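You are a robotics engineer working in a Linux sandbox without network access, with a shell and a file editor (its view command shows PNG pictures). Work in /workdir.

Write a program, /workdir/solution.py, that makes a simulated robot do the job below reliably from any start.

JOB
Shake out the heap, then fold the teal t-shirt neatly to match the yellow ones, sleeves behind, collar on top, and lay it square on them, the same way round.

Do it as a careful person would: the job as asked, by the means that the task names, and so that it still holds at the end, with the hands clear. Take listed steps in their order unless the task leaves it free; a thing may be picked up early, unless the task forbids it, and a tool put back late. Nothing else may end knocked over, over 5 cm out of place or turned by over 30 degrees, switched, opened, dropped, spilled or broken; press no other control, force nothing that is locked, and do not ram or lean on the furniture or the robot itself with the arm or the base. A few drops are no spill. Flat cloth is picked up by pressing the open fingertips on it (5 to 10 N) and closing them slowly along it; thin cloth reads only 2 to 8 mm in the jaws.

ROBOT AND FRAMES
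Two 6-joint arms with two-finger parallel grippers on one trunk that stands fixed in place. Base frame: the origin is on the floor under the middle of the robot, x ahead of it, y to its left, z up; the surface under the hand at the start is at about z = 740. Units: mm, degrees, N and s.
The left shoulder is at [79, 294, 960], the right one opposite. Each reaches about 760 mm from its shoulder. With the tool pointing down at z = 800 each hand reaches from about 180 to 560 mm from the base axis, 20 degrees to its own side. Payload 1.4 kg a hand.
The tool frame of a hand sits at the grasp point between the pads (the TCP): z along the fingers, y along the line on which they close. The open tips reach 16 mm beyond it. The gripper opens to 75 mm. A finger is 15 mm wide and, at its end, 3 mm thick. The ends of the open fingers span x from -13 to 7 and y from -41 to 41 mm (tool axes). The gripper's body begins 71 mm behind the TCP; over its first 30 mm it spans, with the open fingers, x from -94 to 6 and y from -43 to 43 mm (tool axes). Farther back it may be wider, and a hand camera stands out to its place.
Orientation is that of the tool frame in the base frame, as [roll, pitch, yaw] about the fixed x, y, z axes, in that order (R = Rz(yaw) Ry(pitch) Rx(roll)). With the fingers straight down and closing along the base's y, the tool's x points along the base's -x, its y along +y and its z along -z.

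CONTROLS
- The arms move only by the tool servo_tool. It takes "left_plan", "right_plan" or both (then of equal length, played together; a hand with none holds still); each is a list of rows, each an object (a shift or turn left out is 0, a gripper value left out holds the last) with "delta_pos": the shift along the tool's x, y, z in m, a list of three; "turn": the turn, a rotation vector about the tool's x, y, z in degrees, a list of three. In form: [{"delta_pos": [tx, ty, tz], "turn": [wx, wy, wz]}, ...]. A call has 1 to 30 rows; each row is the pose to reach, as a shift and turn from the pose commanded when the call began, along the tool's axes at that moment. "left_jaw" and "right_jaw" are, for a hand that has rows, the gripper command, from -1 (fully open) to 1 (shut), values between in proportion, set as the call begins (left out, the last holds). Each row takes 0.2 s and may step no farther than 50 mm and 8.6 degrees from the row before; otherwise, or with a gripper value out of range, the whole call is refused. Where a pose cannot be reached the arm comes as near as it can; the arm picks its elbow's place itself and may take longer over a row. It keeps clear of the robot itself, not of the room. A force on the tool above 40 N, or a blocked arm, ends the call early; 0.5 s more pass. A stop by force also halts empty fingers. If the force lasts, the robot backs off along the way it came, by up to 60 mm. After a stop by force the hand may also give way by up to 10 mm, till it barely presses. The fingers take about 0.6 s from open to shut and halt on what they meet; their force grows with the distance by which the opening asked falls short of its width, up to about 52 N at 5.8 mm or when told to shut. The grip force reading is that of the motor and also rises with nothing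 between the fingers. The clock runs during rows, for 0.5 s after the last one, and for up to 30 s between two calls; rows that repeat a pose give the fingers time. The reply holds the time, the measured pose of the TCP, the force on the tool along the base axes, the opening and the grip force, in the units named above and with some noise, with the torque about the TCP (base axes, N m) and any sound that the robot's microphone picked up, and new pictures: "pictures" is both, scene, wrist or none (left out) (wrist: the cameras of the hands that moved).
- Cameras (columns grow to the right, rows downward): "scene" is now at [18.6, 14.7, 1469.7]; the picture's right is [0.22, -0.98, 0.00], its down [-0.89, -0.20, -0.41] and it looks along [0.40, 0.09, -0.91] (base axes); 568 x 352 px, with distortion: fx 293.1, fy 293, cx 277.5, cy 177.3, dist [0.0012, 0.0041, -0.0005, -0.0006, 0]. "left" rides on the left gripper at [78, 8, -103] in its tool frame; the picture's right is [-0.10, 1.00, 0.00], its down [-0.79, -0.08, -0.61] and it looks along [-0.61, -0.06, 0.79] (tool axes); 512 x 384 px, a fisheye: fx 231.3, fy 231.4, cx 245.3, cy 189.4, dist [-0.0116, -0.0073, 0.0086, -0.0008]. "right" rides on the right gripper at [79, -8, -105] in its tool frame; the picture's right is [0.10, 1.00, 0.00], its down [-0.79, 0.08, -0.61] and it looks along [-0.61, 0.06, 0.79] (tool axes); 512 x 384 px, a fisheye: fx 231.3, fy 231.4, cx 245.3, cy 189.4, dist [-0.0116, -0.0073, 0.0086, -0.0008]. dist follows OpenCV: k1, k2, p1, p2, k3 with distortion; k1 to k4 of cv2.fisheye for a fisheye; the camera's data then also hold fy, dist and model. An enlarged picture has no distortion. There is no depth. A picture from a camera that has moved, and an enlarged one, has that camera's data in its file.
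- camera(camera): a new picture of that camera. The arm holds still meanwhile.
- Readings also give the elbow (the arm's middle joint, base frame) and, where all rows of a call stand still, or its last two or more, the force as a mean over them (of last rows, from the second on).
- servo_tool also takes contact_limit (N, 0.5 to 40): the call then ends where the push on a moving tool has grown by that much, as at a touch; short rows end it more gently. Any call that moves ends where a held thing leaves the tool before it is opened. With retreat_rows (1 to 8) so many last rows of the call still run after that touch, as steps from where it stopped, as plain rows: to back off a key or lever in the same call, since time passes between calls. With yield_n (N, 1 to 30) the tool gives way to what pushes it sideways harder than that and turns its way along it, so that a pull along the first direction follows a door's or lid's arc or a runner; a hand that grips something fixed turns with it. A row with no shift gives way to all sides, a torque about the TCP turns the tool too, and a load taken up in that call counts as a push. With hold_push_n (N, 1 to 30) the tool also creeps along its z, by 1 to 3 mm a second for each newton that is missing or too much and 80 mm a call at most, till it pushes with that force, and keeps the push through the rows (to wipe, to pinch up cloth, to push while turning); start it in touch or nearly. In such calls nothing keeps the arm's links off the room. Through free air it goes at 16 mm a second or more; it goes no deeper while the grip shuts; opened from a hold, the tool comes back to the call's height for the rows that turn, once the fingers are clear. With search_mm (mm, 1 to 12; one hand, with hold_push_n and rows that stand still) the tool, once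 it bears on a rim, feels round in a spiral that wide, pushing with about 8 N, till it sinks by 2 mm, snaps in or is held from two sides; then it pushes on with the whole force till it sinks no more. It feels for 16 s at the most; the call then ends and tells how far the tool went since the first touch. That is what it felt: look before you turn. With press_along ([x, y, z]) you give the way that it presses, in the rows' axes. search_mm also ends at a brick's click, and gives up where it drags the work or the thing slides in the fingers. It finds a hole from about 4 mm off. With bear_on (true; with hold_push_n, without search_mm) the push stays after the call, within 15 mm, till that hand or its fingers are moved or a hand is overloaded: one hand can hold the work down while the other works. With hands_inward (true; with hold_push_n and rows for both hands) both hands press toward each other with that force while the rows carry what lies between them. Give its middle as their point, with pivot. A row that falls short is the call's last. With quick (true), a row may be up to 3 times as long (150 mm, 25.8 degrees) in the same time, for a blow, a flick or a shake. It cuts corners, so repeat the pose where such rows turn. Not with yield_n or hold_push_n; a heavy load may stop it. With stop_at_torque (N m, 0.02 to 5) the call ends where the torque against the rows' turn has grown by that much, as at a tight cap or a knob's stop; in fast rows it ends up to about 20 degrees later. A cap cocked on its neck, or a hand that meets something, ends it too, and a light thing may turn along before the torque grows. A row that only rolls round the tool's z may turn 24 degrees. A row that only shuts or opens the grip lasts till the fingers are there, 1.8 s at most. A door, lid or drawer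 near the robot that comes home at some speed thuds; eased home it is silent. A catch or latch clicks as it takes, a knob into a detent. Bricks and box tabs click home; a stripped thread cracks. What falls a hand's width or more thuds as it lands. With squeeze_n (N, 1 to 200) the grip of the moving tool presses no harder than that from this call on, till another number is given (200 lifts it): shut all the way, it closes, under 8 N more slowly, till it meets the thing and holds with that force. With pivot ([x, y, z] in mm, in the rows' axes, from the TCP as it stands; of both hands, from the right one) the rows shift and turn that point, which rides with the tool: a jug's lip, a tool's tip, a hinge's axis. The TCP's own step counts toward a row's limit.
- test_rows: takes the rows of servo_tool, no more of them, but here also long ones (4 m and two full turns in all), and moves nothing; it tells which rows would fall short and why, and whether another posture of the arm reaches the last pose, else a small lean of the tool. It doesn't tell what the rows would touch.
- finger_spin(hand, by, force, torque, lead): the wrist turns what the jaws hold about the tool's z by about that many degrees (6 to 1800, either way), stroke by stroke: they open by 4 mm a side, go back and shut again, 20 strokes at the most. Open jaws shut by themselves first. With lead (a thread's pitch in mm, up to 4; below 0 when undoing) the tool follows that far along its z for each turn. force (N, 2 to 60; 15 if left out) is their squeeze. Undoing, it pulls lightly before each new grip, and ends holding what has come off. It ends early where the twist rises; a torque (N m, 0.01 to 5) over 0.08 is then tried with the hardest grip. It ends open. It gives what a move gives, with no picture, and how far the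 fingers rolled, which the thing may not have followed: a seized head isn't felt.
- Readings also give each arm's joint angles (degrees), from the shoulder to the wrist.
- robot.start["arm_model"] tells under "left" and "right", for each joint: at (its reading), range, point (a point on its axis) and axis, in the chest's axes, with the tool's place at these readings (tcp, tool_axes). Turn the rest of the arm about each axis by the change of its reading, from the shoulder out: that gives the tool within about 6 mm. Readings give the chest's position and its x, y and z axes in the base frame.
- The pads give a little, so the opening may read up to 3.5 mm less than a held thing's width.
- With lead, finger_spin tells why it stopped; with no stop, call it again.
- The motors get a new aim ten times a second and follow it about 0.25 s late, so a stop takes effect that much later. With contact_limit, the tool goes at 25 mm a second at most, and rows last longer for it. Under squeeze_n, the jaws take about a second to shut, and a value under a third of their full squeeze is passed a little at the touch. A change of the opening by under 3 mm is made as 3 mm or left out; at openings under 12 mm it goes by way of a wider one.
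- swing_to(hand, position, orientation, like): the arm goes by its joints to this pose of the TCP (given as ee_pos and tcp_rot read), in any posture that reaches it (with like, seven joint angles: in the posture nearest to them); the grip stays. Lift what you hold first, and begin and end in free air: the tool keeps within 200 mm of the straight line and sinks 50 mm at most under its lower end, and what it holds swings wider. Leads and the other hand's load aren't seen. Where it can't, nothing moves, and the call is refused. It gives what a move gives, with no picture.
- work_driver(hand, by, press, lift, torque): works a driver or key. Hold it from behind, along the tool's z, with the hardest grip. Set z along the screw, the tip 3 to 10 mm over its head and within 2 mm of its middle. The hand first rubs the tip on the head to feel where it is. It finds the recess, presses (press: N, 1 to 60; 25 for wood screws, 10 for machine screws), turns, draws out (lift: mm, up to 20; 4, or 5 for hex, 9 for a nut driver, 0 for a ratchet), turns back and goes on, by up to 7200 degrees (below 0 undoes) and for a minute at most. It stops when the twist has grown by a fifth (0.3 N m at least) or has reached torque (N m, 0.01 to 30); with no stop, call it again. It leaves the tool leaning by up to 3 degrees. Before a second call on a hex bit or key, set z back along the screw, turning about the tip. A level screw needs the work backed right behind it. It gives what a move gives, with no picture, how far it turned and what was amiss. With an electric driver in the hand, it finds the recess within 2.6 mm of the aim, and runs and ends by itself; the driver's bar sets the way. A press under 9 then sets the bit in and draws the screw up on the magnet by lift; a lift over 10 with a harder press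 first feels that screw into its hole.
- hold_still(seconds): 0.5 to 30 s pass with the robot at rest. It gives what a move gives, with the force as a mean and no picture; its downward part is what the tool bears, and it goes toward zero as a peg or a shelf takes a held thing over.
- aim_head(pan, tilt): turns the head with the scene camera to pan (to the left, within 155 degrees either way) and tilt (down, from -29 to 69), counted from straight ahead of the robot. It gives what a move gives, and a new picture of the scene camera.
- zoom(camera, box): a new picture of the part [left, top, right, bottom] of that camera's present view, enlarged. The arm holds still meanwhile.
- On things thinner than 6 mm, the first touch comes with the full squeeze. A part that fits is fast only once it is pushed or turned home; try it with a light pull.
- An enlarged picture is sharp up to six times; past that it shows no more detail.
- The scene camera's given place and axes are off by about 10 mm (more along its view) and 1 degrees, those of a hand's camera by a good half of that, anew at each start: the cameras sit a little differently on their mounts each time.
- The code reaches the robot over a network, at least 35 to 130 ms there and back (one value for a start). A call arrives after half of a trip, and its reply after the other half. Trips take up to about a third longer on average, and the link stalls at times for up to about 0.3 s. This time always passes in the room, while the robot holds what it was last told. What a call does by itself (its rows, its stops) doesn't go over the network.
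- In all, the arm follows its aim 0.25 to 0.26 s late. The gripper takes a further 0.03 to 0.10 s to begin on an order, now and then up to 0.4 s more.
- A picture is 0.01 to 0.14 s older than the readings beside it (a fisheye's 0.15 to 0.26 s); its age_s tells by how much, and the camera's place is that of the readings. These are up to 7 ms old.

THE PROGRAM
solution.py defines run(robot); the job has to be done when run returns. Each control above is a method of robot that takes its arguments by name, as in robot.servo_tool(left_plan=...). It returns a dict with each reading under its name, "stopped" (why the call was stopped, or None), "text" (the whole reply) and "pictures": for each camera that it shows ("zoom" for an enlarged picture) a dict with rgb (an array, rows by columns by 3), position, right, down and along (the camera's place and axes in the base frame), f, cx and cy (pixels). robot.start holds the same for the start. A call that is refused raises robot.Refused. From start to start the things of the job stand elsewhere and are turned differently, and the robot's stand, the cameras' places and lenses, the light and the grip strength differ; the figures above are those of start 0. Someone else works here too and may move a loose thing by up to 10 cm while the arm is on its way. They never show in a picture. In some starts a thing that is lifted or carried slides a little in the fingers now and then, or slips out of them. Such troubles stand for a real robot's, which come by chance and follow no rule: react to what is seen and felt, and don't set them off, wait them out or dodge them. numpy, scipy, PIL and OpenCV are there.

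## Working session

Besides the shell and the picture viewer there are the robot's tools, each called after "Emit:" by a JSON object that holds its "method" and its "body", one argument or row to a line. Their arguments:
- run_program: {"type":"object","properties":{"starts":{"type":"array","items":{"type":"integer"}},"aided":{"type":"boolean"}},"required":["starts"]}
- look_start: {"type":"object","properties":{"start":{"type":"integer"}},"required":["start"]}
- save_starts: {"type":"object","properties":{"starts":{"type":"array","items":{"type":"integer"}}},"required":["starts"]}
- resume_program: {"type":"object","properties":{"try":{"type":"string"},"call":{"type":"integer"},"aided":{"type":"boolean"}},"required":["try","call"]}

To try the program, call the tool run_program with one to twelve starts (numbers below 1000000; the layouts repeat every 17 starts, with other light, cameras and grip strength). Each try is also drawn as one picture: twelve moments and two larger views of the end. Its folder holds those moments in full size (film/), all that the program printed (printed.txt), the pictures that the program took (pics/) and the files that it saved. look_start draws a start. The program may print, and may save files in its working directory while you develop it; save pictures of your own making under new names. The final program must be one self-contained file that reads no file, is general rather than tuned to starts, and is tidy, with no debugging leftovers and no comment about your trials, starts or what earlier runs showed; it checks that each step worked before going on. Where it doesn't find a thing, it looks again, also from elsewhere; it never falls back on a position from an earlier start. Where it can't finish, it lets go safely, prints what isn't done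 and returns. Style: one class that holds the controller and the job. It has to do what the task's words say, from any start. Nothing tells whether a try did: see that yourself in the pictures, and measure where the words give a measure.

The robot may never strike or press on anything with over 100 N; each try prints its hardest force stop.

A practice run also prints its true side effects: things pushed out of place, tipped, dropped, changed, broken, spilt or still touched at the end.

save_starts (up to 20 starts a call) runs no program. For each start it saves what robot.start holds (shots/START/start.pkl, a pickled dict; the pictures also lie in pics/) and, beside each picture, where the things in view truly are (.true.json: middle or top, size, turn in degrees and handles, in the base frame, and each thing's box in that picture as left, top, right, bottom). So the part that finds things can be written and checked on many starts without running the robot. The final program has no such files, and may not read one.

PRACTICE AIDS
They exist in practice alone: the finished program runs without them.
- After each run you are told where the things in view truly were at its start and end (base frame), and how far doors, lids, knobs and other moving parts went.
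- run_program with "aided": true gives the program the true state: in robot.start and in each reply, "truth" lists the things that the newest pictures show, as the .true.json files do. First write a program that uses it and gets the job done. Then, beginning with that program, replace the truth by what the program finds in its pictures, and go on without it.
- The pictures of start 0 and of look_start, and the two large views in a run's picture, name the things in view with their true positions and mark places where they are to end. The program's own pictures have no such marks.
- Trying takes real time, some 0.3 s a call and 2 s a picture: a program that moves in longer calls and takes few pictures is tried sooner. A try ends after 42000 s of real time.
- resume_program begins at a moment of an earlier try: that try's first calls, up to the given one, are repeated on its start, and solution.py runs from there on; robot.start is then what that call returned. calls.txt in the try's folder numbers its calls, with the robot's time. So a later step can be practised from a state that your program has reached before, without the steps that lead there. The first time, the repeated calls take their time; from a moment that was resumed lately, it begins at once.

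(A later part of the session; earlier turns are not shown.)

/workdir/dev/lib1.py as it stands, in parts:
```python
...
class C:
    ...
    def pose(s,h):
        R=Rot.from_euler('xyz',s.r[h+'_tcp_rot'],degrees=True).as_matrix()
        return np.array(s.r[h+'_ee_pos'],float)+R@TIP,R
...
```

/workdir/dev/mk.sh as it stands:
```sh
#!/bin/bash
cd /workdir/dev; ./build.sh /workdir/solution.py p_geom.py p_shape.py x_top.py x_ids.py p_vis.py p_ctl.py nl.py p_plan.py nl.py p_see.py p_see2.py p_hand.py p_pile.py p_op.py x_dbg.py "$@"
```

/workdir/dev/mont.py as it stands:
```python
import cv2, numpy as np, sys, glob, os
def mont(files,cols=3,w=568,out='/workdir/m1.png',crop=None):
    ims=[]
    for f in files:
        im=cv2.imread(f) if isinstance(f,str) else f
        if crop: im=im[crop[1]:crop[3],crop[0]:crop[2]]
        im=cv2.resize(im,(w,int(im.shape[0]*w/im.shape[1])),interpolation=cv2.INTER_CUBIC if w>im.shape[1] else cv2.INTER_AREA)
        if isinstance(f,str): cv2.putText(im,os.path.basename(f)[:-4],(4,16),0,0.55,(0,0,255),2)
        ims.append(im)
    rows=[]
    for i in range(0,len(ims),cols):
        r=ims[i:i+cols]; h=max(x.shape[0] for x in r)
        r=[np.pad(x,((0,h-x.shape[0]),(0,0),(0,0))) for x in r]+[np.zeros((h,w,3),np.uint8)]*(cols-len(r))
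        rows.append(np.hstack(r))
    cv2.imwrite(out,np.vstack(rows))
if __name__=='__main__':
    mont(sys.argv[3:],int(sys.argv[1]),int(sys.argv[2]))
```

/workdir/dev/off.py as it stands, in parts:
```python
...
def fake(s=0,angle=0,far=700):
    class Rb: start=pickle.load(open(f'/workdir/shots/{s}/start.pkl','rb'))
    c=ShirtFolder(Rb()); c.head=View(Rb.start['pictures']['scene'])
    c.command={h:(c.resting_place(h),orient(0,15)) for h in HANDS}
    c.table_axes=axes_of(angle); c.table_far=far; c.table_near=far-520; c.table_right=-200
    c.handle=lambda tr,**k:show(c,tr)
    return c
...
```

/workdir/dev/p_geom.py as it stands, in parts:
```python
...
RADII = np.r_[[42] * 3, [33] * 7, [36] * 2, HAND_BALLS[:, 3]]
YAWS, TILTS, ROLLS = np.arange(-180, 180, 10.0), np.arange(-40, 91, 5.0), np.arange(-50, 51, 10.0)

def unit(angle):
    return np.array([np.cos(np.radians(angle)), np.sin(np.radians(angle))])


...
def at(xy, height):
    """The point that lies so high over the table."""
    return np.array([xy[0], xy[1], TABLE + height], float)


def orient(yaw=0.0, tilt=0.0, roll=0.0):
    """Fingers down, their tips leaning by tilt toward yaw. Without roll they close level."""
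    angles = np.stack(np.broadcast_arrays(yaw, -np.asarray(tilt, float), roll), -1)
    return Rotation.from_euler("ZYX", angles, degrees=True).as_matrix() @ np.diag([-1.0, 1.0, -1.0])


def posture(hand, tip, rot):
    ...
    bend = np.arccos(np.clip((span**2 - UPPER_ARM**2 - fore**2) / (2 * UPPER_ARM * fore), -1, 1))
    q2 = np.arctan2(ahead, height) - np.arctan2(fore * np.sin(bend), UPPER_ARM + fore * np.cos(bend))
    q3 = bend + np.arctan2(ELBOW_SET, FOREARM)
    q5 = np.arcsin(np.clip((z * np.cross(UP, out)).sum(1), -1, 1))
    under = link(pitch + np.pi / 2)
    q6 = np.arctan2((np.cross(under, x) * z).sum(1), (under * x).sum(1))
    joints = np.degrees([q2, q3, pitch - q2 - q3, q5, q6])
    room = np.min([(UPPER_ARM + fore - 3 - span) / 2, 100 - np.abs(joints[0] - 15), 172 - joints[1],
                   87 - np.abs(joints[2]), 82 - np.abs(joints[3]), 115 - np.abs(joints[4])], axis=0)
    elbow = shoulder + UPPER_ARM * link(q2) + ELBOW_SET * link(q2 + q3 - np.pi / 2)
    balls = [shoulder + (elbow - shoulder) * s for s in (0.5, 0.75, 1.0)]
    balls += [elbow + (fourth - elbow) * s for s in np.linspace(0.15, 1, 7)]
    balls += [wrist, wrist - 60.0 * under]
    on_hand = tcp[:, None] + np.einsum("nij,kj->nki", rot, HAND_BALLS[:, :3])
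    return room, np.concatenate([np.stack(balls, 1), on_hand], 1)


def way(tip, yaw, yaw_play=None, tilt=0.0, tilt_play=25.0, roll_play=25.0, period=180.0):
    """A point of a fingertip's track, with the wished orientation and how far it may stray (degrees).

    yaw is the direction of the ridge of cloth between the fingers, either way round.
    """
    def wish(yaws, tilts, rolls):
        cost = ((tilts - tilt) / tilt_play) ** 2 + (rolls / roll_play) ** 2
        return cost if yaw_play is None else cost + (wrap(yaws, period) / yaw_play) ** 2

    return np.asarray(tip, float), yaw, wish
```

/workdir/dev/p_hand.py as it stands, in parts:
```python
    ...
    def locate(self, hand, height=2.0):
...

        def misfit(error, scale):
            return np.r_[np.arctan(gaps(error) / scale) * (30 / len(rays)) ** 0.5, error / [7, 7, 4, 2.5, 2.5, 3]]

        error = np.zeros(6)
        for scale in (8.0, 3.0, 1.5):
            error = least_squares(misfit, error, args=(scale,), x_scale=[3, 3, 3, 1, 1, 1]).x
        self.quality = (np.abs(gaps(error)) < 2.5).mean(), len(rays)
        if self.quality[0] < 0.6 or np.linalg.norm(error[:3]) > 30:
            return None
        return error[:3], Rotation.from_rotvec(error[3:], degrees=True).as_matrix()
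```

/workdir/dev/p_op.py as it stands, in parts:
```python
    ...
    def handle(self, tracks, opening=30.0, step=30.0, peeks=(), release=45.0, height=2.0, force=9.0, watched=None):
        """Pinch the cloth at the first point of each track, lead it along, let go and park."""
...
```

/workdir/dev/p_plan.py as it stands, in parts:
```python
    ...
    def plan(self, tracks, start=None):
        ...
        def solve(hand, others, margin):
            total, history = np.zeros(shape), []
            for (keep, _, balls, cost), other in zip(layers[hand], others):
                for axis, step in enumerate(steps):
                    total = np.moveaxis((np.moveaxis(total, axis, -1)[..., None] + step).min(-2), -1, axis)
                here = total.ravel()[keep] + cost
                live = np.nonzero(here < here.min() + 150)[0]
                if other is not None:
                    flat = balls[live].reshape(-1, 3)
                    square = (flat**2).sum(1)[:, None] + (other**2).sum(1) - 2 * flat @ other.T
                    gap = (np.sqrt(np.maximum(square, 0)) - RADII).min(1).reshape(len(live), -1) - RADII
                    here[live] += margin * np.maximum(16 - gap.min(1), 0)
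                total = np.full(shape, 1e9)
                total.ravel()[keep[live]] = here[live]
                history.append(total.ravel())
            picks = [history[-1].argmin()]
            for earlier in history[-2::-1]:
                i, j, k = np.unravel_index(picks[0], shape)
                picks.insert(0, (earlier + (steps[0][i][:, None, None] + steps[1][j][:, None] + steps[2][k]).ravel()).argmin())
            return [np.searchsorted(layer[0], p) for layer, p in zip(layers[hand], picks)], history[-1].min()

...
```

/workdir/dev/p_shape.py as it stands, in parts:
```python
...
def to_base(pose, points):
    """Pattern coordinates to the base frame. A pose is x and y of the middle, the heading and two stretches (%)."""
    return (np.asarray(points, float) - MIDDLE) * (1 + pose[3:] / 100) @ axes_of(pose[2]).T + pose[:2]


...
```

```bash
cd /workdir/dev; cat x_b1.py x_b2.py x_j1.py x_j2.py off.py o6.py show.py; cat x_ids.py | cut -c1-200
```

```text
    def flip_fold(self, pose, side, goal, top=350, us=(30, 395), width=88, travel=350, peeks=()):
        """goal: the pose face down; the pinched crease ends on its -side"""
        tracks = {}
        end, ahead = to_base(goal, (212, -side * width)), -side * unit(goal[2] + 90)
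        first = to_base(pose, (212, side * width))
        start = end - travel * ahead
        path = [(first, pose[2], 70), (first, pose[2], 160), ((first + start) / 2, (pose[2] + goal[2]) / 2, 260), (start, goal[2], top)]
        path += [(end - d * travel * ahead, goal[2], z * top) for d, z in ((0.85, 0.9), (0.62, 0.68), (0.4, 0.45), (0.2, 0.22), (0.06, 0.08), (0, 0.02))]
        for hand, u, st in (('right', us[0], -4), ('left', us[1], 4)):
            tracks[hand] = [way(at(to_base(pose, (u, side * width)), 0), pose[2], 6, roll_play=1)]
            tracks[hand] += [way(at(c + (u + st - 212) * unit(a), z), a, 12, roll_play=40 if z > 20 else 12) for c, a, z in path]
        self.handle(tracks, peeks=peeks, release=35)

    def fold_over(self, pose, side, grips, width=88, ridge=0, rise=0.7, peeks=(), slack=4):
        tracks = {}
        for hand, (u, v) in grips.items():
            r = v - width
            tracks[hand] = [way(at(to_base(pose, (u, side * v)), 0), pose[2] + ridge, 20, roll_play=1)]
            for a in (30, 60, 90, 120, 150, 180):
                c, s = unit(a)
                tracks[hand].append(way(at(to_base(pose, (u, side * (width + r * c + slack * a / 180))), rise * r * s + 10 * a / 180), pose[2] + ridge, 25, roll_play=30 if a < 180 else 12))
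        self.handle(tracks, peeks=peeks, release=35)

    def half_over(self, pose, grips, ridge=90, rise=0.5, crease=215, peeks=(), opening=30):
        tracks = {}
        for hand, (u, v) in grips.items():
            r = u - crease
            tracks[hand] = [way(at(to_base(pose, (u, v)), 1), pose[2] + ridge, 20, roll_play=1)]
            for a in (30, 60, 90, 120, 150, 180):
                c, s = unit(a)
                tracks[hand].append(way(at(to_base(pose, (crease + r * c, v)), rise * r * s + 18 * a / 180), pose[2] + ridge, 25, roll_play=35 if a < 180 else 25))
        self.handle(tracks, peeks=peeks, release=35, opening=opening, height=5)

    def drag(self, pose, goal, grips, height=10, n=6, ridge=0):
        tracks = {}
        for hand, uv in grips.items():
            track = []
            for s in np.linspace(0, 1, n + 1):
                p = pose + (goal - pose) * s
                p[3:] = pose[3:]
                h = 0 if s == 0 else 3 if s == 1 else height
                track.append(way(at(to_base(p, uv), h), p[2] + ridge, roll_play=1 if s == 0 else 20))
            tracks[hand] = track
        self.handle(tracks)

    def look(self, tag, prior=None, height=2.0):
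        rgb, cells, rim = self.see_cloth(height)
        found = self.find_print(rgb, cells)
        if found is None:
            if prior is None:
                self.snap(tag, rgb)
                raise Trouble('no print')
            found = prior, (np.zeros((0, 2)), np.zeros((0, 2)))
        pose, folds, gaps = self.fit_shirt(rim, *found)
        note('LOOK', tag, pose, folds, 'gaps', np.abs(gaps).mean().round(1), gaps.min().round(), gaps.max().round(), 'area', round(cells.sum() * CELL**2), 'prior', prior)
        self.truth()
        self.snap(tag, rgb, pose, folds)
        return pose, folds

    def setup(self):
        if self.reply['time'] > 1:
            self.adrift.update(HANDS)
            self.park()
            self.move(self.plan({h: [way((310, 330 * SIDE[h], 980), 0, 20), way((330, 150 * SIDE[h], 980), 0, 5)] for h in HANDS})[0], opening=75, rest=2, pictures='wrist')
        for h in HANDS:
            if h not in self.reply['pictures']:
                self.jaws([h], 75)
                self.reply = self.reply | self.robot.camera(camera=h)
            self.calibrate_hand(h)
        self.park()
        self.head = self.calibrate()
        self.find_table(self.head)

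    @staticmethod
    def centred(pose, folds):
        mid = (folds[1] - folds[-1]) / 2
        a, b = to_base(pose, [[0, mid[0]], [LENGTH, mid[1]]])
        return np.r_[(a + b) / 2, heading(b - a), pose[3:]], (folds[1] + folds[-1]) / 2

    def transfer(self, pose, folds, pile, lift=75, inset=14, opening=44, peeks=()):
        strip, half = self.centred(pose, folds)
        u = (folds[0].mean() + 435) / 2
        w = half[0] + (half[1] - half[0]) * u / LENGTH - inset
        first = to_base(strip, (u, w))
        a0, a1 = unit(strip[2] + 90), unit(pile[2] + 90)
        last = pile[:2] - 10 * unit(pile[2]) + w * a1
        p0, p1 = first - 150 * a0, last - 150 * a1 - 120 * a1
        d = np.linalg.norm(p1 - p0)
        track = [way(at(first, 1), strip[2], 8, roll_play=1), way(at(first + 5 * a0, 20), strip[2], 10)]
        pts = []
        for s in np.linspace(0, 1, 7)[1:]:
            p = (2 * s**3 - 3 * s**2 + 1) * p0 + (s**3 - 2 * s**2 + s) * d * a0 + (3 * s**2 - 2 * s**3) * p1 + (s**3 - s**2) * d * a1
            t = (6 * s**2 - 6 * s) * (p0 - p1) + (3 * s**2 - 4 * s + 1) * d * a0 + (3 * s**2 - 2 * s) * d * a1
            pts.append((p + 150 * t / np.linalg.norm(t), heading(t) - 90))
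        for p, a in pts:
            togo = np.linalg.norm(last - p)
            track.append(way(at(p, np.interp(togo, [210, 300], [lift + 20, 25])), a, 10))
        track += [way(at(last - d * a1, z), pile[2], 10, roll_play=25 if d else 8) for d, z in ((60, lift + 10), (20, 65), (0, 48))]
        self.handle({'left': track}, peeks=peeks, opening=opening, height=10, release=45, watched=pile[:2])

    def job(self):
        sid = start_id(self.robot)
        P = lambda x, y, a: np.array([x, y, a, 0, 0.])
        near, ridge, hridge = {0: (1, 0, 90), 9: (1, 90, 0), 15: (0, 0, 90), 2: (0, 90, 0), 3: (1, 0, 45), 7: (0, 0, 45), 1: (1, 90, 90), 5: (0, 90, 90)}[sid]
        self.setup()
        pose, _ = self.look('start')
        self.drag(pose, P(410, 35 + (50 if sid == 7 else 0), 72), {'left': (375, 150), 'right': (45, -125)})
        pose, _ = self.look('turned')
        side = -1 if near else 1
        goal = P(355, 40, 85) if near else P(455, 40, 80)
        self.flip_fold(pose, side, goal, peeks=(4,), travel=350 if near else 330)
        pose, folds = self.look('flipped', goal)
        self.fold_over(pose, side, {'right': (20, 146), 'left': (340, 225)}, ridge=ridge, peeks=(3,))
        pose, folds = self.look('strip', pose)
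        pose, _ = self.centred(pose, folds)
        goal = P(415, 30, 180)
        self.drag(pose, goal, {'left': (395, 0), 'right': (70, 0)}, ridge=45)
        pose, folds = self.look('along', goal, 5)
        pose, half = self.centred(pose, folds)
        self.half_over(pose, {'left': (400, 18 - half[1]), 'right': (400, half[1] - 18)}, ridge=hridge, peeks=(3, 5))
        pose, folds = self.look('bundle', None, 10)
        pile = self.find_pile()
        self.face((400, 150))
        pose, folds = self.look('bundle', None, 10)
        self.transfer(pose, folds, pile, peeks=(6, 8))
        self.face(pile[:2])
        self.look('placed', None, 45)

    def halve(self, pose, goal, crease=215, v=150, top=250, travel=250, peeks=(), opening=30):
        """Lift the open shirt along its waist and lay it down with the lower half underneath."""
        first, end = to_base(pose, (crease, 0)), to_base(goal, (crease, 0))
        ahead = unit(goal[2])
        start = end + travel * ahead
        path = [(first, pose[2], 70), (first, pose[2], 160), (first, pose[2], top)]
        path += [(first + (start - first) * s, pose[2] + (goal[2] - pose[2]) * s, top + 10) for s in (1 / 3, 2 / 3, 1)]
        path += [(end + d * travel * ahead, goal[2], z * top) for d, z in ((0.9, 0.88), (0.62, 0.62), (0.35, 0.37), (0.12, 0.14), (0, 0.035))]
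        tracks = {}
        for hand in HANDS:
            tracks[hand] = [way(at(to_base(pose, (crease, SIDE[hand] * v)), 0), pose[2] + 90, 6, roll_play=1)]
            tracks[hand] += [way(at(c + SIDE[hand] * (v + 3) * unit(a + 90), z), a + 90, 12, roll_play=40 if z > 20 else 12) for c, a, z in path]
        self.handle(tracks, peeks=peeks, release=35, opening=opening)

    def zigzag(self, pose, side, pile, level, us=(232, 405), width=100, half=90, peeks=(), opening=30, force=9, over=0):
        """pile: x, y, heading of the place; level: its height"""
        mid = (us[0] + us[1]) / 2
        first = to_base(pose, (mid, side * width))
        along, across = unit(pile[2]), side * unit(pile[2] + 90)
        centre = pile[:2] + (mid - 215 - 114) * along
        top = 350 + level
        start = centre + 85 * across
        path = [(first, pose[2], 70), (first, pose[2], 180), (first, pose[2], 300)]
        path += [(first + (start - first) * s, pose[2] + (pile[2] - pose[2]) * s, top + 15 * (s < 1)) for s in (1 / 3, 2 / 3, 1)]
        path += [(centre + b * across, pile[2], level + z) for b, z in ((0, 265), (-half - over, 178), (-half - over, 160), (0, 92), (half - 25, 32), (half, 10))]
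        tracks = {}
        for hand, u, st in (('right', us[0], -2), ('left', us[1], 2)):
            tracks[hand] = [way(at(to_base(pose, (u, side * width)), 1), pose[2], 8, roll_play=1)]
            tracks[hand] += [way(at(c + (u + st - mid) * unit(a), z), a, 14, roll_play=40 if z > level + 20 else 25, tilt_play=35) for c, a, z in path]
        self.handle(tracks, peeks=peeks, release=35, opening=opening, height=4, force=force)

    def push(self, pile, shift, turn=0.0, lean=12):
        normal = min((pile[2] + k * 90 for k in range(4)), key=lambda a: abs(wrap(heading(shift) - a)))
        skew = np.clip(wrap(heading(shift) - normal), -22, 22)
        direction = unit(normal + skew)
        length = shift @ direction
        middle = pile[:2] - 10 * unit(pile[2])
        depth = 104 if abs(wrap(normal - pile[2], 180)) < 45 else 89
        contact = middle - direction * depth / np.cos(np.radians(skew)) - 10 * unit(normal)
        track = [way(at(contact - 35 * unit(normal), 10), normal + 180, 6, -lean, 12, 4, 360)]
        for s in np.linspace(0, 1, 2 + int(length / 70)):
            tip = middle + s * length * direction + axes_of(s * turn) @ (contact - middle)
            track.append(way(at(tip, 10), normal + 180 + s * turn, 4, -lean, 12, 4, 360))
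        track.append(way(at(tip - 25 * unit(normal + turn), 12), normal + 180 + turn, 6, -lean, 12, 8, 360))
        tracks = {'left': track}
        poses, cost = self.plan_grip(tracks)
        note('push', pile, shift, 'skew', skew, 'len', length, 'plan', round(cost), [ang(r) for p, r in poses['left'][3:-3]])
        if getattr(self, 'dry', 0):
            return np.r_[pile[:2] + length * direction, pile[2] + turn]
        p = poses['left']
        self.move({'left': p[:4]}, opening=75, step=35)
        self.log('down', poses)
        self.move({'left': p[4:-4]}, step=22)
        self.log('pushed', poses)
        self.move({'left': p[-4:-2]})
        return np.r_[pile[:2] + length * direction, pile[2] + turn]

    def slide(self, pile, goal, force=7):
        n = 2 + int(np.linalg.norm(goal[:2] - pile[:2]) / 70)
        track = []
        for s in np.linspace(0, 1, n):
            p = pile + (goal - pile) * s
            track.append(way(at(p[:2] - 10 * unit(p[2]), 43), p[2], None, 0, 15, 1))
        poses, cost = self.plan_grip({'left': track})
        p = poses['left']
        note('slide', pile, goal, round(cost), [ang(r) for _, r in p[3:-3]])
        self.move({'left': p[:3]}, opening=75)
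        self.move({'left': p[3:4]}, step=20)
        self.log('touch', poses)
        shift, turn = self.give('left', force)
        shift = shift - np.clip(self.measured('left')[0][2] - p[3][0][2], 0, 20) * UP
        self.move({'left': [(p[3][0] + shift, turn @ p[3][1])]}, step=20)
        self.log('press', poses)
        self.move({'left': [(t + shift, turn @ r) for t, r in p[4:-3]]}, step=22)
        self.log('slid', poses)
        self.move({'left': p[-4:-2]})
        return goal

    def see_pile(self, centre):
        self.park(centre)
        self.face(centre)
        rgb, hidden = self.top_view(centre - 190, centre + 190, PILE_HEIGHT - 2)
        pile, share = self.fit_pile(rgb, ndimage.binary_fill_holes(largest(yellow(rgb) & ~ndimage.binary_fill_holes(teal(rgb)))), hidden)
        note('PILE', pile, share, [(t['centre'], t['yaw'] + 90) for t in self.reply.get('truth', []) if 'yellow' in t['name']])
        self.snap('pile', rgb, marks=PILE @ axes_of(pile[2]).T + pile[:2])
        return pile

    def job(self):
        sid = start_id(self.robot)
        P = lambda x, y, a: np.array([x, y, a, 0, 0.])
        opening, force, u2 = {0: (30, 9, 405), 9: (45, 9, 405), 15: (30, 14, 405), 2: (45, 14, 405), 3: (30, 9, 420), 7: (45, 9, 420), 12: (22, 9, 410), 10: (60, 9, 410)}[sid]
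        self.setup()
        pose, _ = self.look('start')
        a = 55
        goal = P(375, max(-130, (self.table_right + 120 - 375 * self.table_axes[0, 1]) / self.table_axes[1, 1] - 20), a)
        self.halve(pose, goal, peeks=(6,))
        pose, folds = self.look('halved', None, 4)
        home = pile = self.find_pile()
        stage = np.array([420., max(255, goal[1] + 360)])
        try:
            for _ in range(3):
                if np.linalg.norm(stage - pile[:2]) < 35:
                    break
                shift, turn = stage - pile[:2], np.clip(pile[2], 15, 40) - pile[2]
                if sid in (0, 15, 10) and not _:
                    pile = self.see_pile(self.slide(pile, np.r_[stage, pile[2] + turn])[:2])
                else:
                    pile = self.see_pile(self.push(pile, shift, np.clip(turn, -np.hypot(*shift) / 6, np.hypot(*shift) / 6))[:2])
        except Trouble as e:
            note('TROUBLE', e)
            pile = self.see_pile(stage)
        self.park()
        self.face((400, 80))
        pose, folds = self.look('halved', None, 4)
        self.zigzag(pose, 1, pile, 42, us=(folds[0][1] + 14, u2), width=86 + opening / 2, opening=opening, force=force, peeks=(3, 6, 8))
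        self.face(pile[:2])
        self.park(pile[:2])
        try:
            self.look('laid', None, 50)
        except Trouble as e:
            note('TROUBLE', e)
        pile = self.push(pile, home[:2] - pile[:2], np.clip(home[2] - pile[2], -20, 20), lean=25)
        self.park(pile[:2])
        self.face(pile[:2])
        note('EXPECT', pile, [(t['centre'], t['yaw'] + 90) for t in self.reply.get('truth', []) if 'yellow' in t['name']])
        self.look('back', None, 50)
import pickle
exec(open('/workdir/solution.py').read())
note=lambda *a:print(*a)
def fake(s=0,angle=0,far=700):
    class Rb: start=pickle.load(open(f'/workdir/shots/{s}/start.pkl','rb'))
    c=ShirtFolder(Rb()); c.head=View(Rb.start['pictures']['scene'])
    c.command={h:(c.resting_place(h),orient(0,15)) for h in HANDS}
    c.table_axes=axes_of(angle); c.table_far=far; c.table_near=far-520; c.table_right=-200
    c.handle=lambda tr,**k:show(c,tr)
    return c
def show(c,tr,full=True):
    P=c.plan_grip(tr)
    print('cost',round(P[1]))
    if full:
        for h in P[0]: print('   ',h[0],' '.join('%s'%(ang(r)) for p,r in P[0][h][3:-3]), P[0][h][3][0].round(),P[0][h][-4][0].round())
    return P[1]
exec(open('off.py').read())
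c=fake(); c.dry=1
P=lambda x,y,a:np.array([x,y,a,0,0.])
c.handle=lambda tr,**k:print('%5d'%c.plan_grip(tr)[1],end='')
for a in (-20,-10,0,15,30):
  for side in (1,-1):
    print(a,side,end=': ')
    for x,y in ((420,200),(420,250),(420,300),(470,250),(370,250),(370,300)):
        c.zigzag(P(375,-110,55),side,np.array([x,y,a],float),42)
    print()
import sys,glob,cv2,numpy as np
sys.path.insert(0,'/workdir/dev')
from mont import mont
# usage: show.py run starts(comma) pattern cols width
run,starts,pat,cols,w=sys.argv[1:6]
ims=[]
for s in starts.split(','):
    fs=sorted(set(sum([glob.glob(f'/workdir/runs/{int(run):03d}_start{s}/top{p}.jpg') for p in pat.split(',')],[])))
    for f in fs:
        im=cv2.imread(f)
        if im.shape[1]>800:
            col=im.max((0,2))>0; row=im.max((1,2))>0
            ys=np.nonzero(row)[0]; xs=np.nonzero(col)[0]
            cx=(xs[0]+xs[-1])//2; x0=int(np.clip(cx-240,0,im.shape[1]-480))
            im=im[40:460,x0:x0+480]
        im=cv2.resize(im,(int(w),int(w)*im.shape[0]//im.shape[1]),interpolation=cv2.INTER_AREA if im.shape[1]>int(w) else cv2.INTER_CUBIC)
        cv2.putText(im,s+' '+f.split('/')[-1][3:-4],(4,16),0,0.55,(0,0,255),2); ims.append(im)
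mont(ims,int(cols),int(w))

IDS={3: [354.1, 171.3, 307.8, -123.0], 84: [253.1, 101.4, 349.7, -179.2], 5002: [284.7, 171.9, 266.8, -37.2], 33: [297.3, 150.0, 309.5, -116.4], 8: [294.8, 157.0, 321.7, -77.4], 500000: [345.0, 287.1,
def start_id(robot):
    q=np.r_[robot.start["left_ee_pos"][:2],robot.start["right_ee_pos"][:2]]
    return min(IDS,key=lambda s:np.abs(q-IDS[s]).sum())
```

```bash
cd /workdir; ls runs | tail -20; ls runs/015_start10; python3 dev/show.py 015 10,9,12 'top*' 6 1800
```

```text
010_start9
011_start9
012_start9
013_start9
014_start0
014_start1
014_start15
014_start2
014_start3
014_start5
014_start7
014_start9
015_start0
015_start10
015_start12
015_start15
015_start2
015_start3
015_start7
015_start9
calls.txt
film
film.png
log.txt
pics
printed.txt
solution.py
top01_start.jpg
top02_peek.jpg
top03_halved.jpg
top04_pile.jpg
top05_pile.jpg
top06_halved.jpg
top07_peek.jpg
top08_peek.jpg
top09_peek.jpg
top10_laid.jpg
top11_trouble.jpgTraceback (most recent call last):
  File "/workdir/dev/show.py", line 18, in <module>
    mont(ims,int(cols),int(w))
    ~~~~^^^^^^^^^^^^^^^^^^^^^^
  File "/workdir/dev/mont.py", line 15, in mont
    cv2.imwrite(out,np.vstack(rows))
                    ~~~~~~~~~^^^^^^
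    return _nx.concatenate(arrs, 0, dtype=dtype, casting=casting)
           ~~~~~~~~~~~~~~~^^^^^^^^^^^^^^^^^^^^^^^^^^^^^^^^^^^^^^^
ValueError: need at least one array to concatenate
```

```bash
cd /workdir; python3 dev/show.py 015 10,9,12 '0[3789]*,10*,11*' 6 330; cat runs/015_start10/log.txt | cut -c1-260
```

```text
LOOK start [417.5  -6.5 -12.9  -0.4  -0.2] {} gaps 0.4 -2.0 1.0 area 158216 prior None
  truth {'centre': [436.0, -10.0, 742.0], 'top_z': 748.0, 'own_corners': [[247.0, 204.0, 742.0], [173.0, -121.0, 742.0], [491.0, -281.0, 743.0], [604.0, 211.0, 743.0]], 'lies_open': 1.0, 'neck': [633.0, -55.0, 742.0]}
plan 50 {'left': ['-103/0/0', '-103/0/0', '-103/0/0', '-103/0/10', '-80/0/10', '-58/5/10', '-35/10/0', '-35/5/0', '-35/0/0', '-35/0/0', '-35/0/0', '-35/-5/0'], 'right': ['77/0/0', '77/0/0', '77/0/0', '77/0/-10', '100/0/-20', '122/-5/-30', '135/-10/-40', '135/-
  aim l (array([ 1.4, -3.1, -1.7]), array([-1.3,  0.1,  3.2])) (np.float64(0.8740458015267175), 262)
  aim r (array([-1.8,  3.2, -1.2]), array([ 1.1, -1.3, -0.4])) (np.float64(0.9637096774193549), 248)
 low t=18.8 real=44 | l p=[448 142 752] d=[-1 -4  8] F=[-3  1  2] w=30.0 | r p=[ 388 -154  752] d=[4 5 8] F=[-1  1  3] w=30.6
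 press t=20.6 real=75 | l p=[447 143 741] d=[14 -9 28] F=[-2 -1 10] w=29.9 | r p=[ 386 -157  741] d=[15  7 23] F=[-4 -1 12] w=29.5
 shut t=26.2 real=213 | l p=[451 142 740] d=[ 18 -10  27] F=[-4  2 11] w=1.1 | r p=[ 387 -157  741] d=[16  7 23] F=[-3  1 12] w=2.4
   off {'left': array([ 1.8, -0.4, -1.7]), 'right': array([ 0.9, -1.8, -0.1])}
 low t=30.6 real=310 | l p=[449 143 749] d=[0 0 6] F=[ 1 -1  1] w=38.5
 press t=31.8 real=340 | l p=[450 142 740] d=[21 -8 32] F=[-3  1 13] w=38.4
 shut t=33.8 real=394 | l p=[455 141 740] d=[26 -9 32] F=[-3  2 12] w=3.4
   off {'left': array([ 5.3, -2. , -2. ])}
at6 t=40.2 real=513 | l p=[391 167 992] d=[  0   1 -10] F=[ 2 -2 -1] w=3.4 | r p=[ 636  -21 1002] d=[-9 -4  1] F=[-12  -6  -5] w=2.3
end t=44.0 real=591 | l p=[254 -38 755] d=[6 1 5] F=[-3  7  2] w=3.4 | r p=[ 497 -227  747] d=[-5 -6 -3] F=[ 6  2 -1] w=2.2
LOOK halved [ 376.4 -149.5   54.6   -0.7   -0.1] {0: array([220.3, 209.6])} gaps 6.2 -36.0 8.0 area 79522 prior None
  truth {'centre': [429.0, -63.0, 747.0], 'top_z': 770.0, 'own_corners': [[342.0, 93.0, 742.0], [598.0, -88.0, 751.0], [597.0, -180.0, 741.0], [284.0, 45.0, 741.0]], 'lies_open': 0.54, 'neck': [498.0, 31.0, 743.0]}
pile [(np.float64(-0.09), -29, np.float64(0.101)), (np.float64(-0.09), -29, np.float64(0.101)), (np.float64(0.26), 149, np.float64(0.02)), (np.float64(0.26), 149, np.float64(0.02))]
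PILE [527.3 458.3 -29.4] 0.7585714285714286 [{'name': 'folded yellow t-shirt', 'centre': [529.0, 467.0, 771.0], 'size': [189.0, 229.0, 21.0], 'yaw': -120.0, 'tilt': 0, 'foot_top_z': [761.0, 782.0]}]
slide [527.3 458.3 -29.4] [420. 255.  15.] 1 ['-39/0/0', '-28/0/0', '-17/0/0', '-6/0/0', '5/0/0']
touch t=56.9 real=660 | l p=[516 462 791] d=[-2 -1  8] F=[-9 -1  1] w=75.0
press t=57.9 real=662 | l p=[517 462 778] d=[ 9  4 27] F=[-7 -2  5] w=75.0
slid t=60.9 real=674 | l p=[411 268 774] d=[12 19 23] F=[ 6  5 14] w=74.6
pile [(np.float64(-0.24), 12, np.float64(0.118)), (np.float64(-0.24), 12, np.float64(0.118)), (np.float64(0.24), -172, np.float64(0.002)), (np.float64(0.24), -172, np.float64(0.002))]
PILE [412.2 275.7  11.6] 0.9964285714285714 [([414.0, 278.0, 771.0], 12.0), ([423.0, 282.0, 750.0], 9.0)]
LOOK halved [ 376.7 -149.6   54.7   -0.7   -0. ] {0: array([220. , 209.7])} gaps 6.1 -36.0 7.0 area 79607 prior None
  truth {'centre': [429.0, -63.0, 747.0], 'top_z': 770.0, 'own_corners': [[342.0, 93.0, 742.0], [598.0, -88.0, 751.0], [597.0, -180.0, 741.0], [284.0, 45.0, 741.0]], 'lies_open': 0.54, 'neck': [498.0, 31.0, 743.0]}
plan 58 {'right': ['55/10/0', '55/15/0', '55/20/10', '55/25/20', '40/35/30', '26/45/40', '12/65/50', '12/45/40', '12/35/30', '12/30/30', '12/30/30', '22/35/30', '22/40/30'], 'left': ['55/0/0', '55/5/0', '55/10/-10', '55/20/-20', '40/30/-20', '26/35/-10', '12/3
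  aim r None (np.float64(0.4823008849557522), 226)
  aim l (array([ 2.6,  0.3, -1.1]), array([-2. , -0.7,  2.7])) (np.float64(0.7014925373134329), 201)
 low t=76.7 real=731 | r p=[290 -77 751] d=[0 4 7] F=[-1  0  3] w=60.2 | l p=[394  74 753] d=[ 3 -3  9] F=[0 0 3] w=60.0
 press t=77.7 real=754 | r p=[290 -79 743] d=[11 14 19] F=[ 0  0 12] w=60.2 | l p=[391  75 743] d=[ 15 -12  29] F=[-2  2 13] w=60.0
 shut t=80.4 real=848 | r p=[294 -78 743] d=[15 15 19] F=[-3  0 13] w=5.0 | l p=[391  73 742] d=[ 14 -15  28] F=[-4  3 12] w=5.0
   off {'right': array([4.7, 0.7, 0.7]), 'left': array([-0.8, -2.5, -0.2])}
at3 t=84.5 real=947 | r p=[ 296  -81 1035] d=[ 8  0 -7] F=[-3  0 -3] w=4.8 | l p=[ 392   71 1030] d=[ -1  -6 -11] F=[ 0 -1 -3] w=5.0
at6 t=88.5 real=1025 | r p=[ 298  323 1116] d=[  6 -12 -17] F=[ -2 -12  -8] w=4.7 | l p=[ 458  372 1129] d=[-16  -3  -4] F=[-9 -2 -7] w=5.0
at8 t=91.2 real=1082 | r p=[330 161 947] d=[  3  -2 -14] F=[6 9 0] w=4.6 | l p=[502 202 970] d=[-7 -2  9] F=[ 0 -1  3] w=5.0
end t=94.2 real=1138 | r p=[295 332 799] d=[ 4 -7  6] F=[ -3 -12   2] w=4.7 | l p=[468 377 802] d=[-5 -3  9] F=[-1 -1  2] w=5.0
LOOK laid [323.6 254.4  18.3  -1.5  -1.1] {1: array([148. ,  94.1]), -1: array([ 27.7, 116.6]), 0: array([205.7, 201.6])} gaps 6.4 -29.0 3.0 area 41378 prior None
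  truth {'centre': [401.0, 293.0, 794.0], 'top_z': 825.0, 'own_corners': [[472.0, 363.0, 783.0], [497.0, 290.0, 783.0], [438.0, 340.0, 783.0], [401.0, 288.0, 797.0]], 'lies_open': 0.29, 'neck': [516.0, 306.0, 783.0]}
push [412.2 275.7  11.6] [115.1 182.6] skew -22.0 len 200.42867504767955 plan 16 ['-78/-25/0', '-78/-25/0', '-85/-25/0', '-92/-25/0', '-98/-25/0', '-98/-20/0']
down t=107.2 real=1205 | l p=[389 137 753] d=[-5  1  3] F=[-8  6  1] w=74.9
SHORT stopped in row 3 (left hand): the force on the tool passed its limit at 40 N (the readings are from after the stop); the commanded pose is now the measured one []
TROUBLE stopped in row 3 (left hand): the force on the tool passed its limit at 40 N (the readings are from after the stop); the commanded pose is now the measured one
```

View /workdir/m1.png

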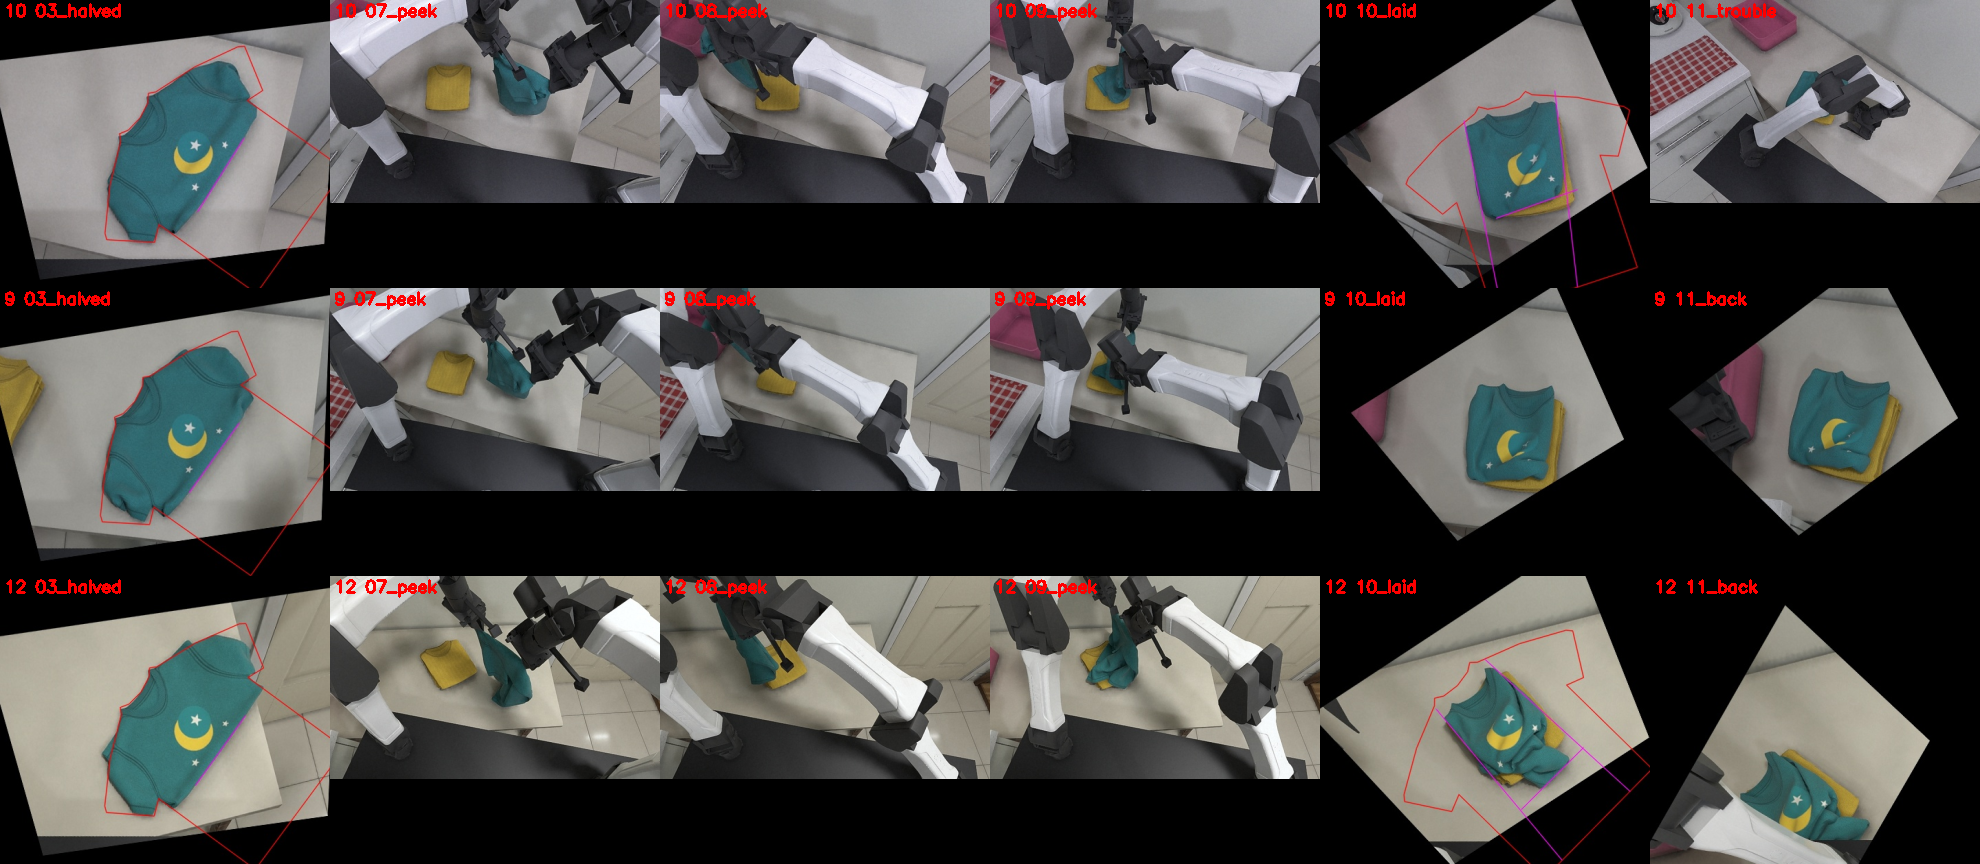

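View /workdir/runs/015_start10/film.png

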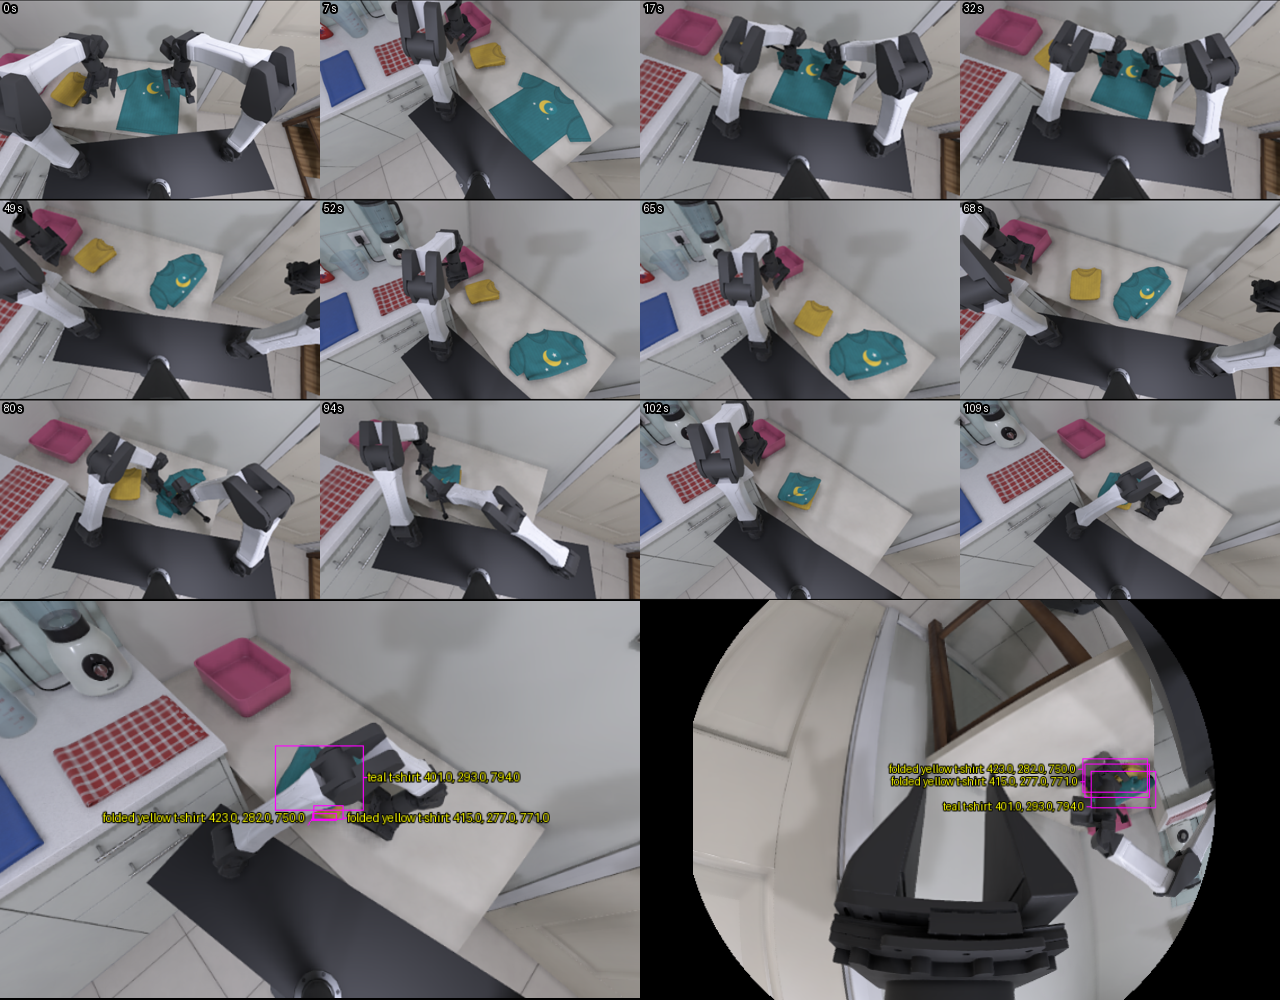

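```bash
cd /workdir/dev
sed -i 's/np.arange(-40, 91, 5.0), np.arange(-50, 51, 10.0)/np.arange(-40, 66, 5.0), np.arange(-60, 61, 10.0)/; s/115 - np.abs(joints\[4\])/110 - np.abs(joints[4])/' p_geom.py
sed -i 's/margin \* np.maximum(16 - gap.min(1), 0)/margin * np.maximum(30 - gap.min(1), 0)/' p_plan.py
sed -i 's/self.quality\[0\] < 0.6/self.quality[0] < 0.4/' p_hand.py
cat > x_k1.py <<'EOF'

    def zigzag(self, pose, pile, level, path, us=(232, 410), v=100, opening=60, force=9, stretch=14, tilts=(30, -5), roll=0, peeks=(), side=1, release=35):
        """path: (b, z) of the fingertips in the pile's frame"""
        mid = (us[0] + us[1]) / 2
        first = to_base(pose, (mid, side * v))
        along, across = unit(pile[2]), side * unit(pile[2] + 90)
        centre = pile[:2] + (mid - (us[0] - 14) - 112) * along
        start, top = centre + path[0][0] * across, level + path[0][1]
        pts = [(first, pose[2], 70, 0.3), (first, pose[2], 180, 1), (first, pose[2], 320, 1)]
        pts += [(first + (start - first) * s, pose[2] + (pile[2] - pose[2]) * s, max(top, 385), 1) for s in (1 / 3, 2 / 3)]
        pts += [(centre + b * across, pile[2], level + z, 1 if k < len(path) - 1 else 0.5) for k, (b, z) in enumerate(path)]
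        tracks = {}
        for hand, u, st, tilt in (('right', us[0], -stretch / 2, tilts[0]), ('left', us[1], stretch / 2, tilts[1])):
            tracks[hand] = [way(at(to_base(pose, (u, side * v)), 1), pose[2], 8, tilt, 10, 1)]
            tracks[hand] += [way(at(c + (u + st * k - mid) * unit(a), z), a, 10, tilt, 10, 40 if z > level + 30 else 20, roll=roll if z < level + 100 and c is not first else 0) for c, a, z, k in pts]
        self.handle(tracks, peeks=peeks, release=release, opening=opening, height=4, force=force)
EOF
python3 - <<'EOF'
s=open('p_geom.py').read()
s=s.replace("roll_play=25.0, period=180.0):","roll_play=25.0, period=180.0, roll=0.0):")
s=s.replace("(rolls / roll_play) ** 2","((rolls - roll * np.where(np.abs(yaws) < 90, 1, -1)) / roll_play) ** 2")
open('p_geom.py','w').write(s)
EOF
./mk.sh x_b1.py x_b2.py x_j1.py x_j2.py x_k1.py x_run.py
cat > o7.py <<'EOF'
exec(open('off.py').read())
c=fake(); c.dry=1
P=lambda x,y,a:np.array([x,y,a,0,0.])
print(orient(0,0,30)[:,2])
path=[(62,335),(55,315),(-25,240),(-100,170),(-105,155),(-15,88),(50,28),(72,10)]
for g,st in (((375,-130,55),(430,290,55)),((375,-130,55),(470,270,55)),((375,-130,55),(430,280,35)),((375,-130,55),(430,270,20)),((400,-130,75),(430,280,75)),((375,-90,55),(440,325,55))):
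    print(g,st)
    c.zigzag(P(*g),np.array(st,float),42,path)
EOF
time python3 o7.py
```

```text
[ 0.   0.5 -0.9]
(375, -130, 55) (430, 290, 55)
cost 54
    r 55/30/0 55/30/0 55/30/0 55/30/0 55/35/0 55/45/0 55/60/0 55/55/0 55/45/0 55/40/0 55/40/0 55/35/0 55/30/0 55/30/0 [303. -59. 741.] [313. 248. 792.]
    l 55/-5/0 55/-5/0 55/-5/-10 55/-5/-20 55/0/-30 55/0/-40 55/5/-40 55/0/-40 55/-5/-30 55/-5/-30 55/0/-20 55/-5/-10 55/-5/0 55/-5/0 [405.  87. 741.] [419. 400. 792.]
(375, -130, 55) (470, 270, 55)
cost 56
    r 55/30/0 55/30/0 55/30/0 55/30/0 55/35/0 55/45/0 55/60/0 55/55/0 55/45/0 55/40/0 55/40/0 55/35/0 55/30/0 55/30/0 [303. -59. 741.] [353. 228. 792.]
    l 55/-5/0 55/-5/0 55/-5/-10 55/-5/-20 55/0/-30 55/0/-40 55/5/-40 55/0/-40 55/0/-30 55/0/-30 55/0/-30 55/-5/-20 55/-5/-10 55/-5/0 [405.  87. 741.] [459. 380. 792.]
(375, -130, 55) (430, 280, 35)
cost 62
    r 55/30/0 55/30/0 55/30/10 55/30/20 48/35/30 42/40/40 25/50/50 25/45/50 35/35/40 35/30/30 35/30/20 35/30/10 35/35/10 35/35/10 [303. -59. 741.] [306. 281. 792.]
    l 55/-5/0 55/-5/-10 55/-5/-20 55/-5/-30 48/-5/-40 42/0/-50 45/5/-50 45/0/-50 35/0/-40 35/0/-30 35/0/-30 35/-5/-20 35/-5/-10 35/-5/0 [405.  87. 741.] [457. 387. 792.]
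(375, -130, 55) (430, 270, 20)
cost 73
    r 55/30/0 55/30/0 55/30/10 55/30/20 43/35/30 32/35/50 10/40/60 10/35/60 20/30/40 20/30/30 20/30/20 20/30/20 20/30/20 20/35/20 [303. -59. 741.] [310. 303. 792.]
    l 55/-5/0 55/-5/-10 55/-5/-20 55/-5/-30 43/-5/-40 42/-5/-50 40/0/-60 40/-5/-60 30/-5/-50 20/0/-40 20/0/-30 20/-5/-20 20/-5/-10 20/-5/0 [405.  87. 741.] [484. 366. 792.]
(400, -130, 75) (430, 280, 75)
cost 50
    r 75/30/0 75/30/0 75/30/0 75/30/0 75/35/-10 75/40/-20 75/50/-30 75/50/-30 75/40/-30 75/40/-30 75/40/-20 75/35/-10 75/30/-10 75/30/-10 [308. -88. 741.] [334. 201. 792.]
    l 75/-5/0 75/-5/0 75/-5/-10 75/-5/-20 75/-5/-30 75/-5/-30 75/0/-30 75/-5/-30 75/-5/-20 75/-5/-20 75/-5/-20 75/-5/-10 75/-5/0 75/-5/0 [354.  84. 741.] [382. 379. 792.]
(375, -90, 55) (440, 325, 55)
cost 76
    r 55/30/0 55/30/0 55/30/0 55/35/0 55/40/0 55/50/10 55/65/10 55/60/10 55/50/0 55/45/0 55/45/0 55/40/0 55/40/0 55/40/0 [303. -19. 741.] [323. 283. 792.]
    l 55/-5/0 55/-5/0 55/-5/-10 55/-5/-20 55/0/-30 55/0/-40 55/5/-50 55/0/-50 55/-5/-40 55/-5/-30 55/-5/-30 55/-5/-20 55/-5/-10 55/-5/0 [405. 127. 741.] [429. 435. 792.]
real	0m10.980s
user	0m17.722s
sys	0m0.675s
```

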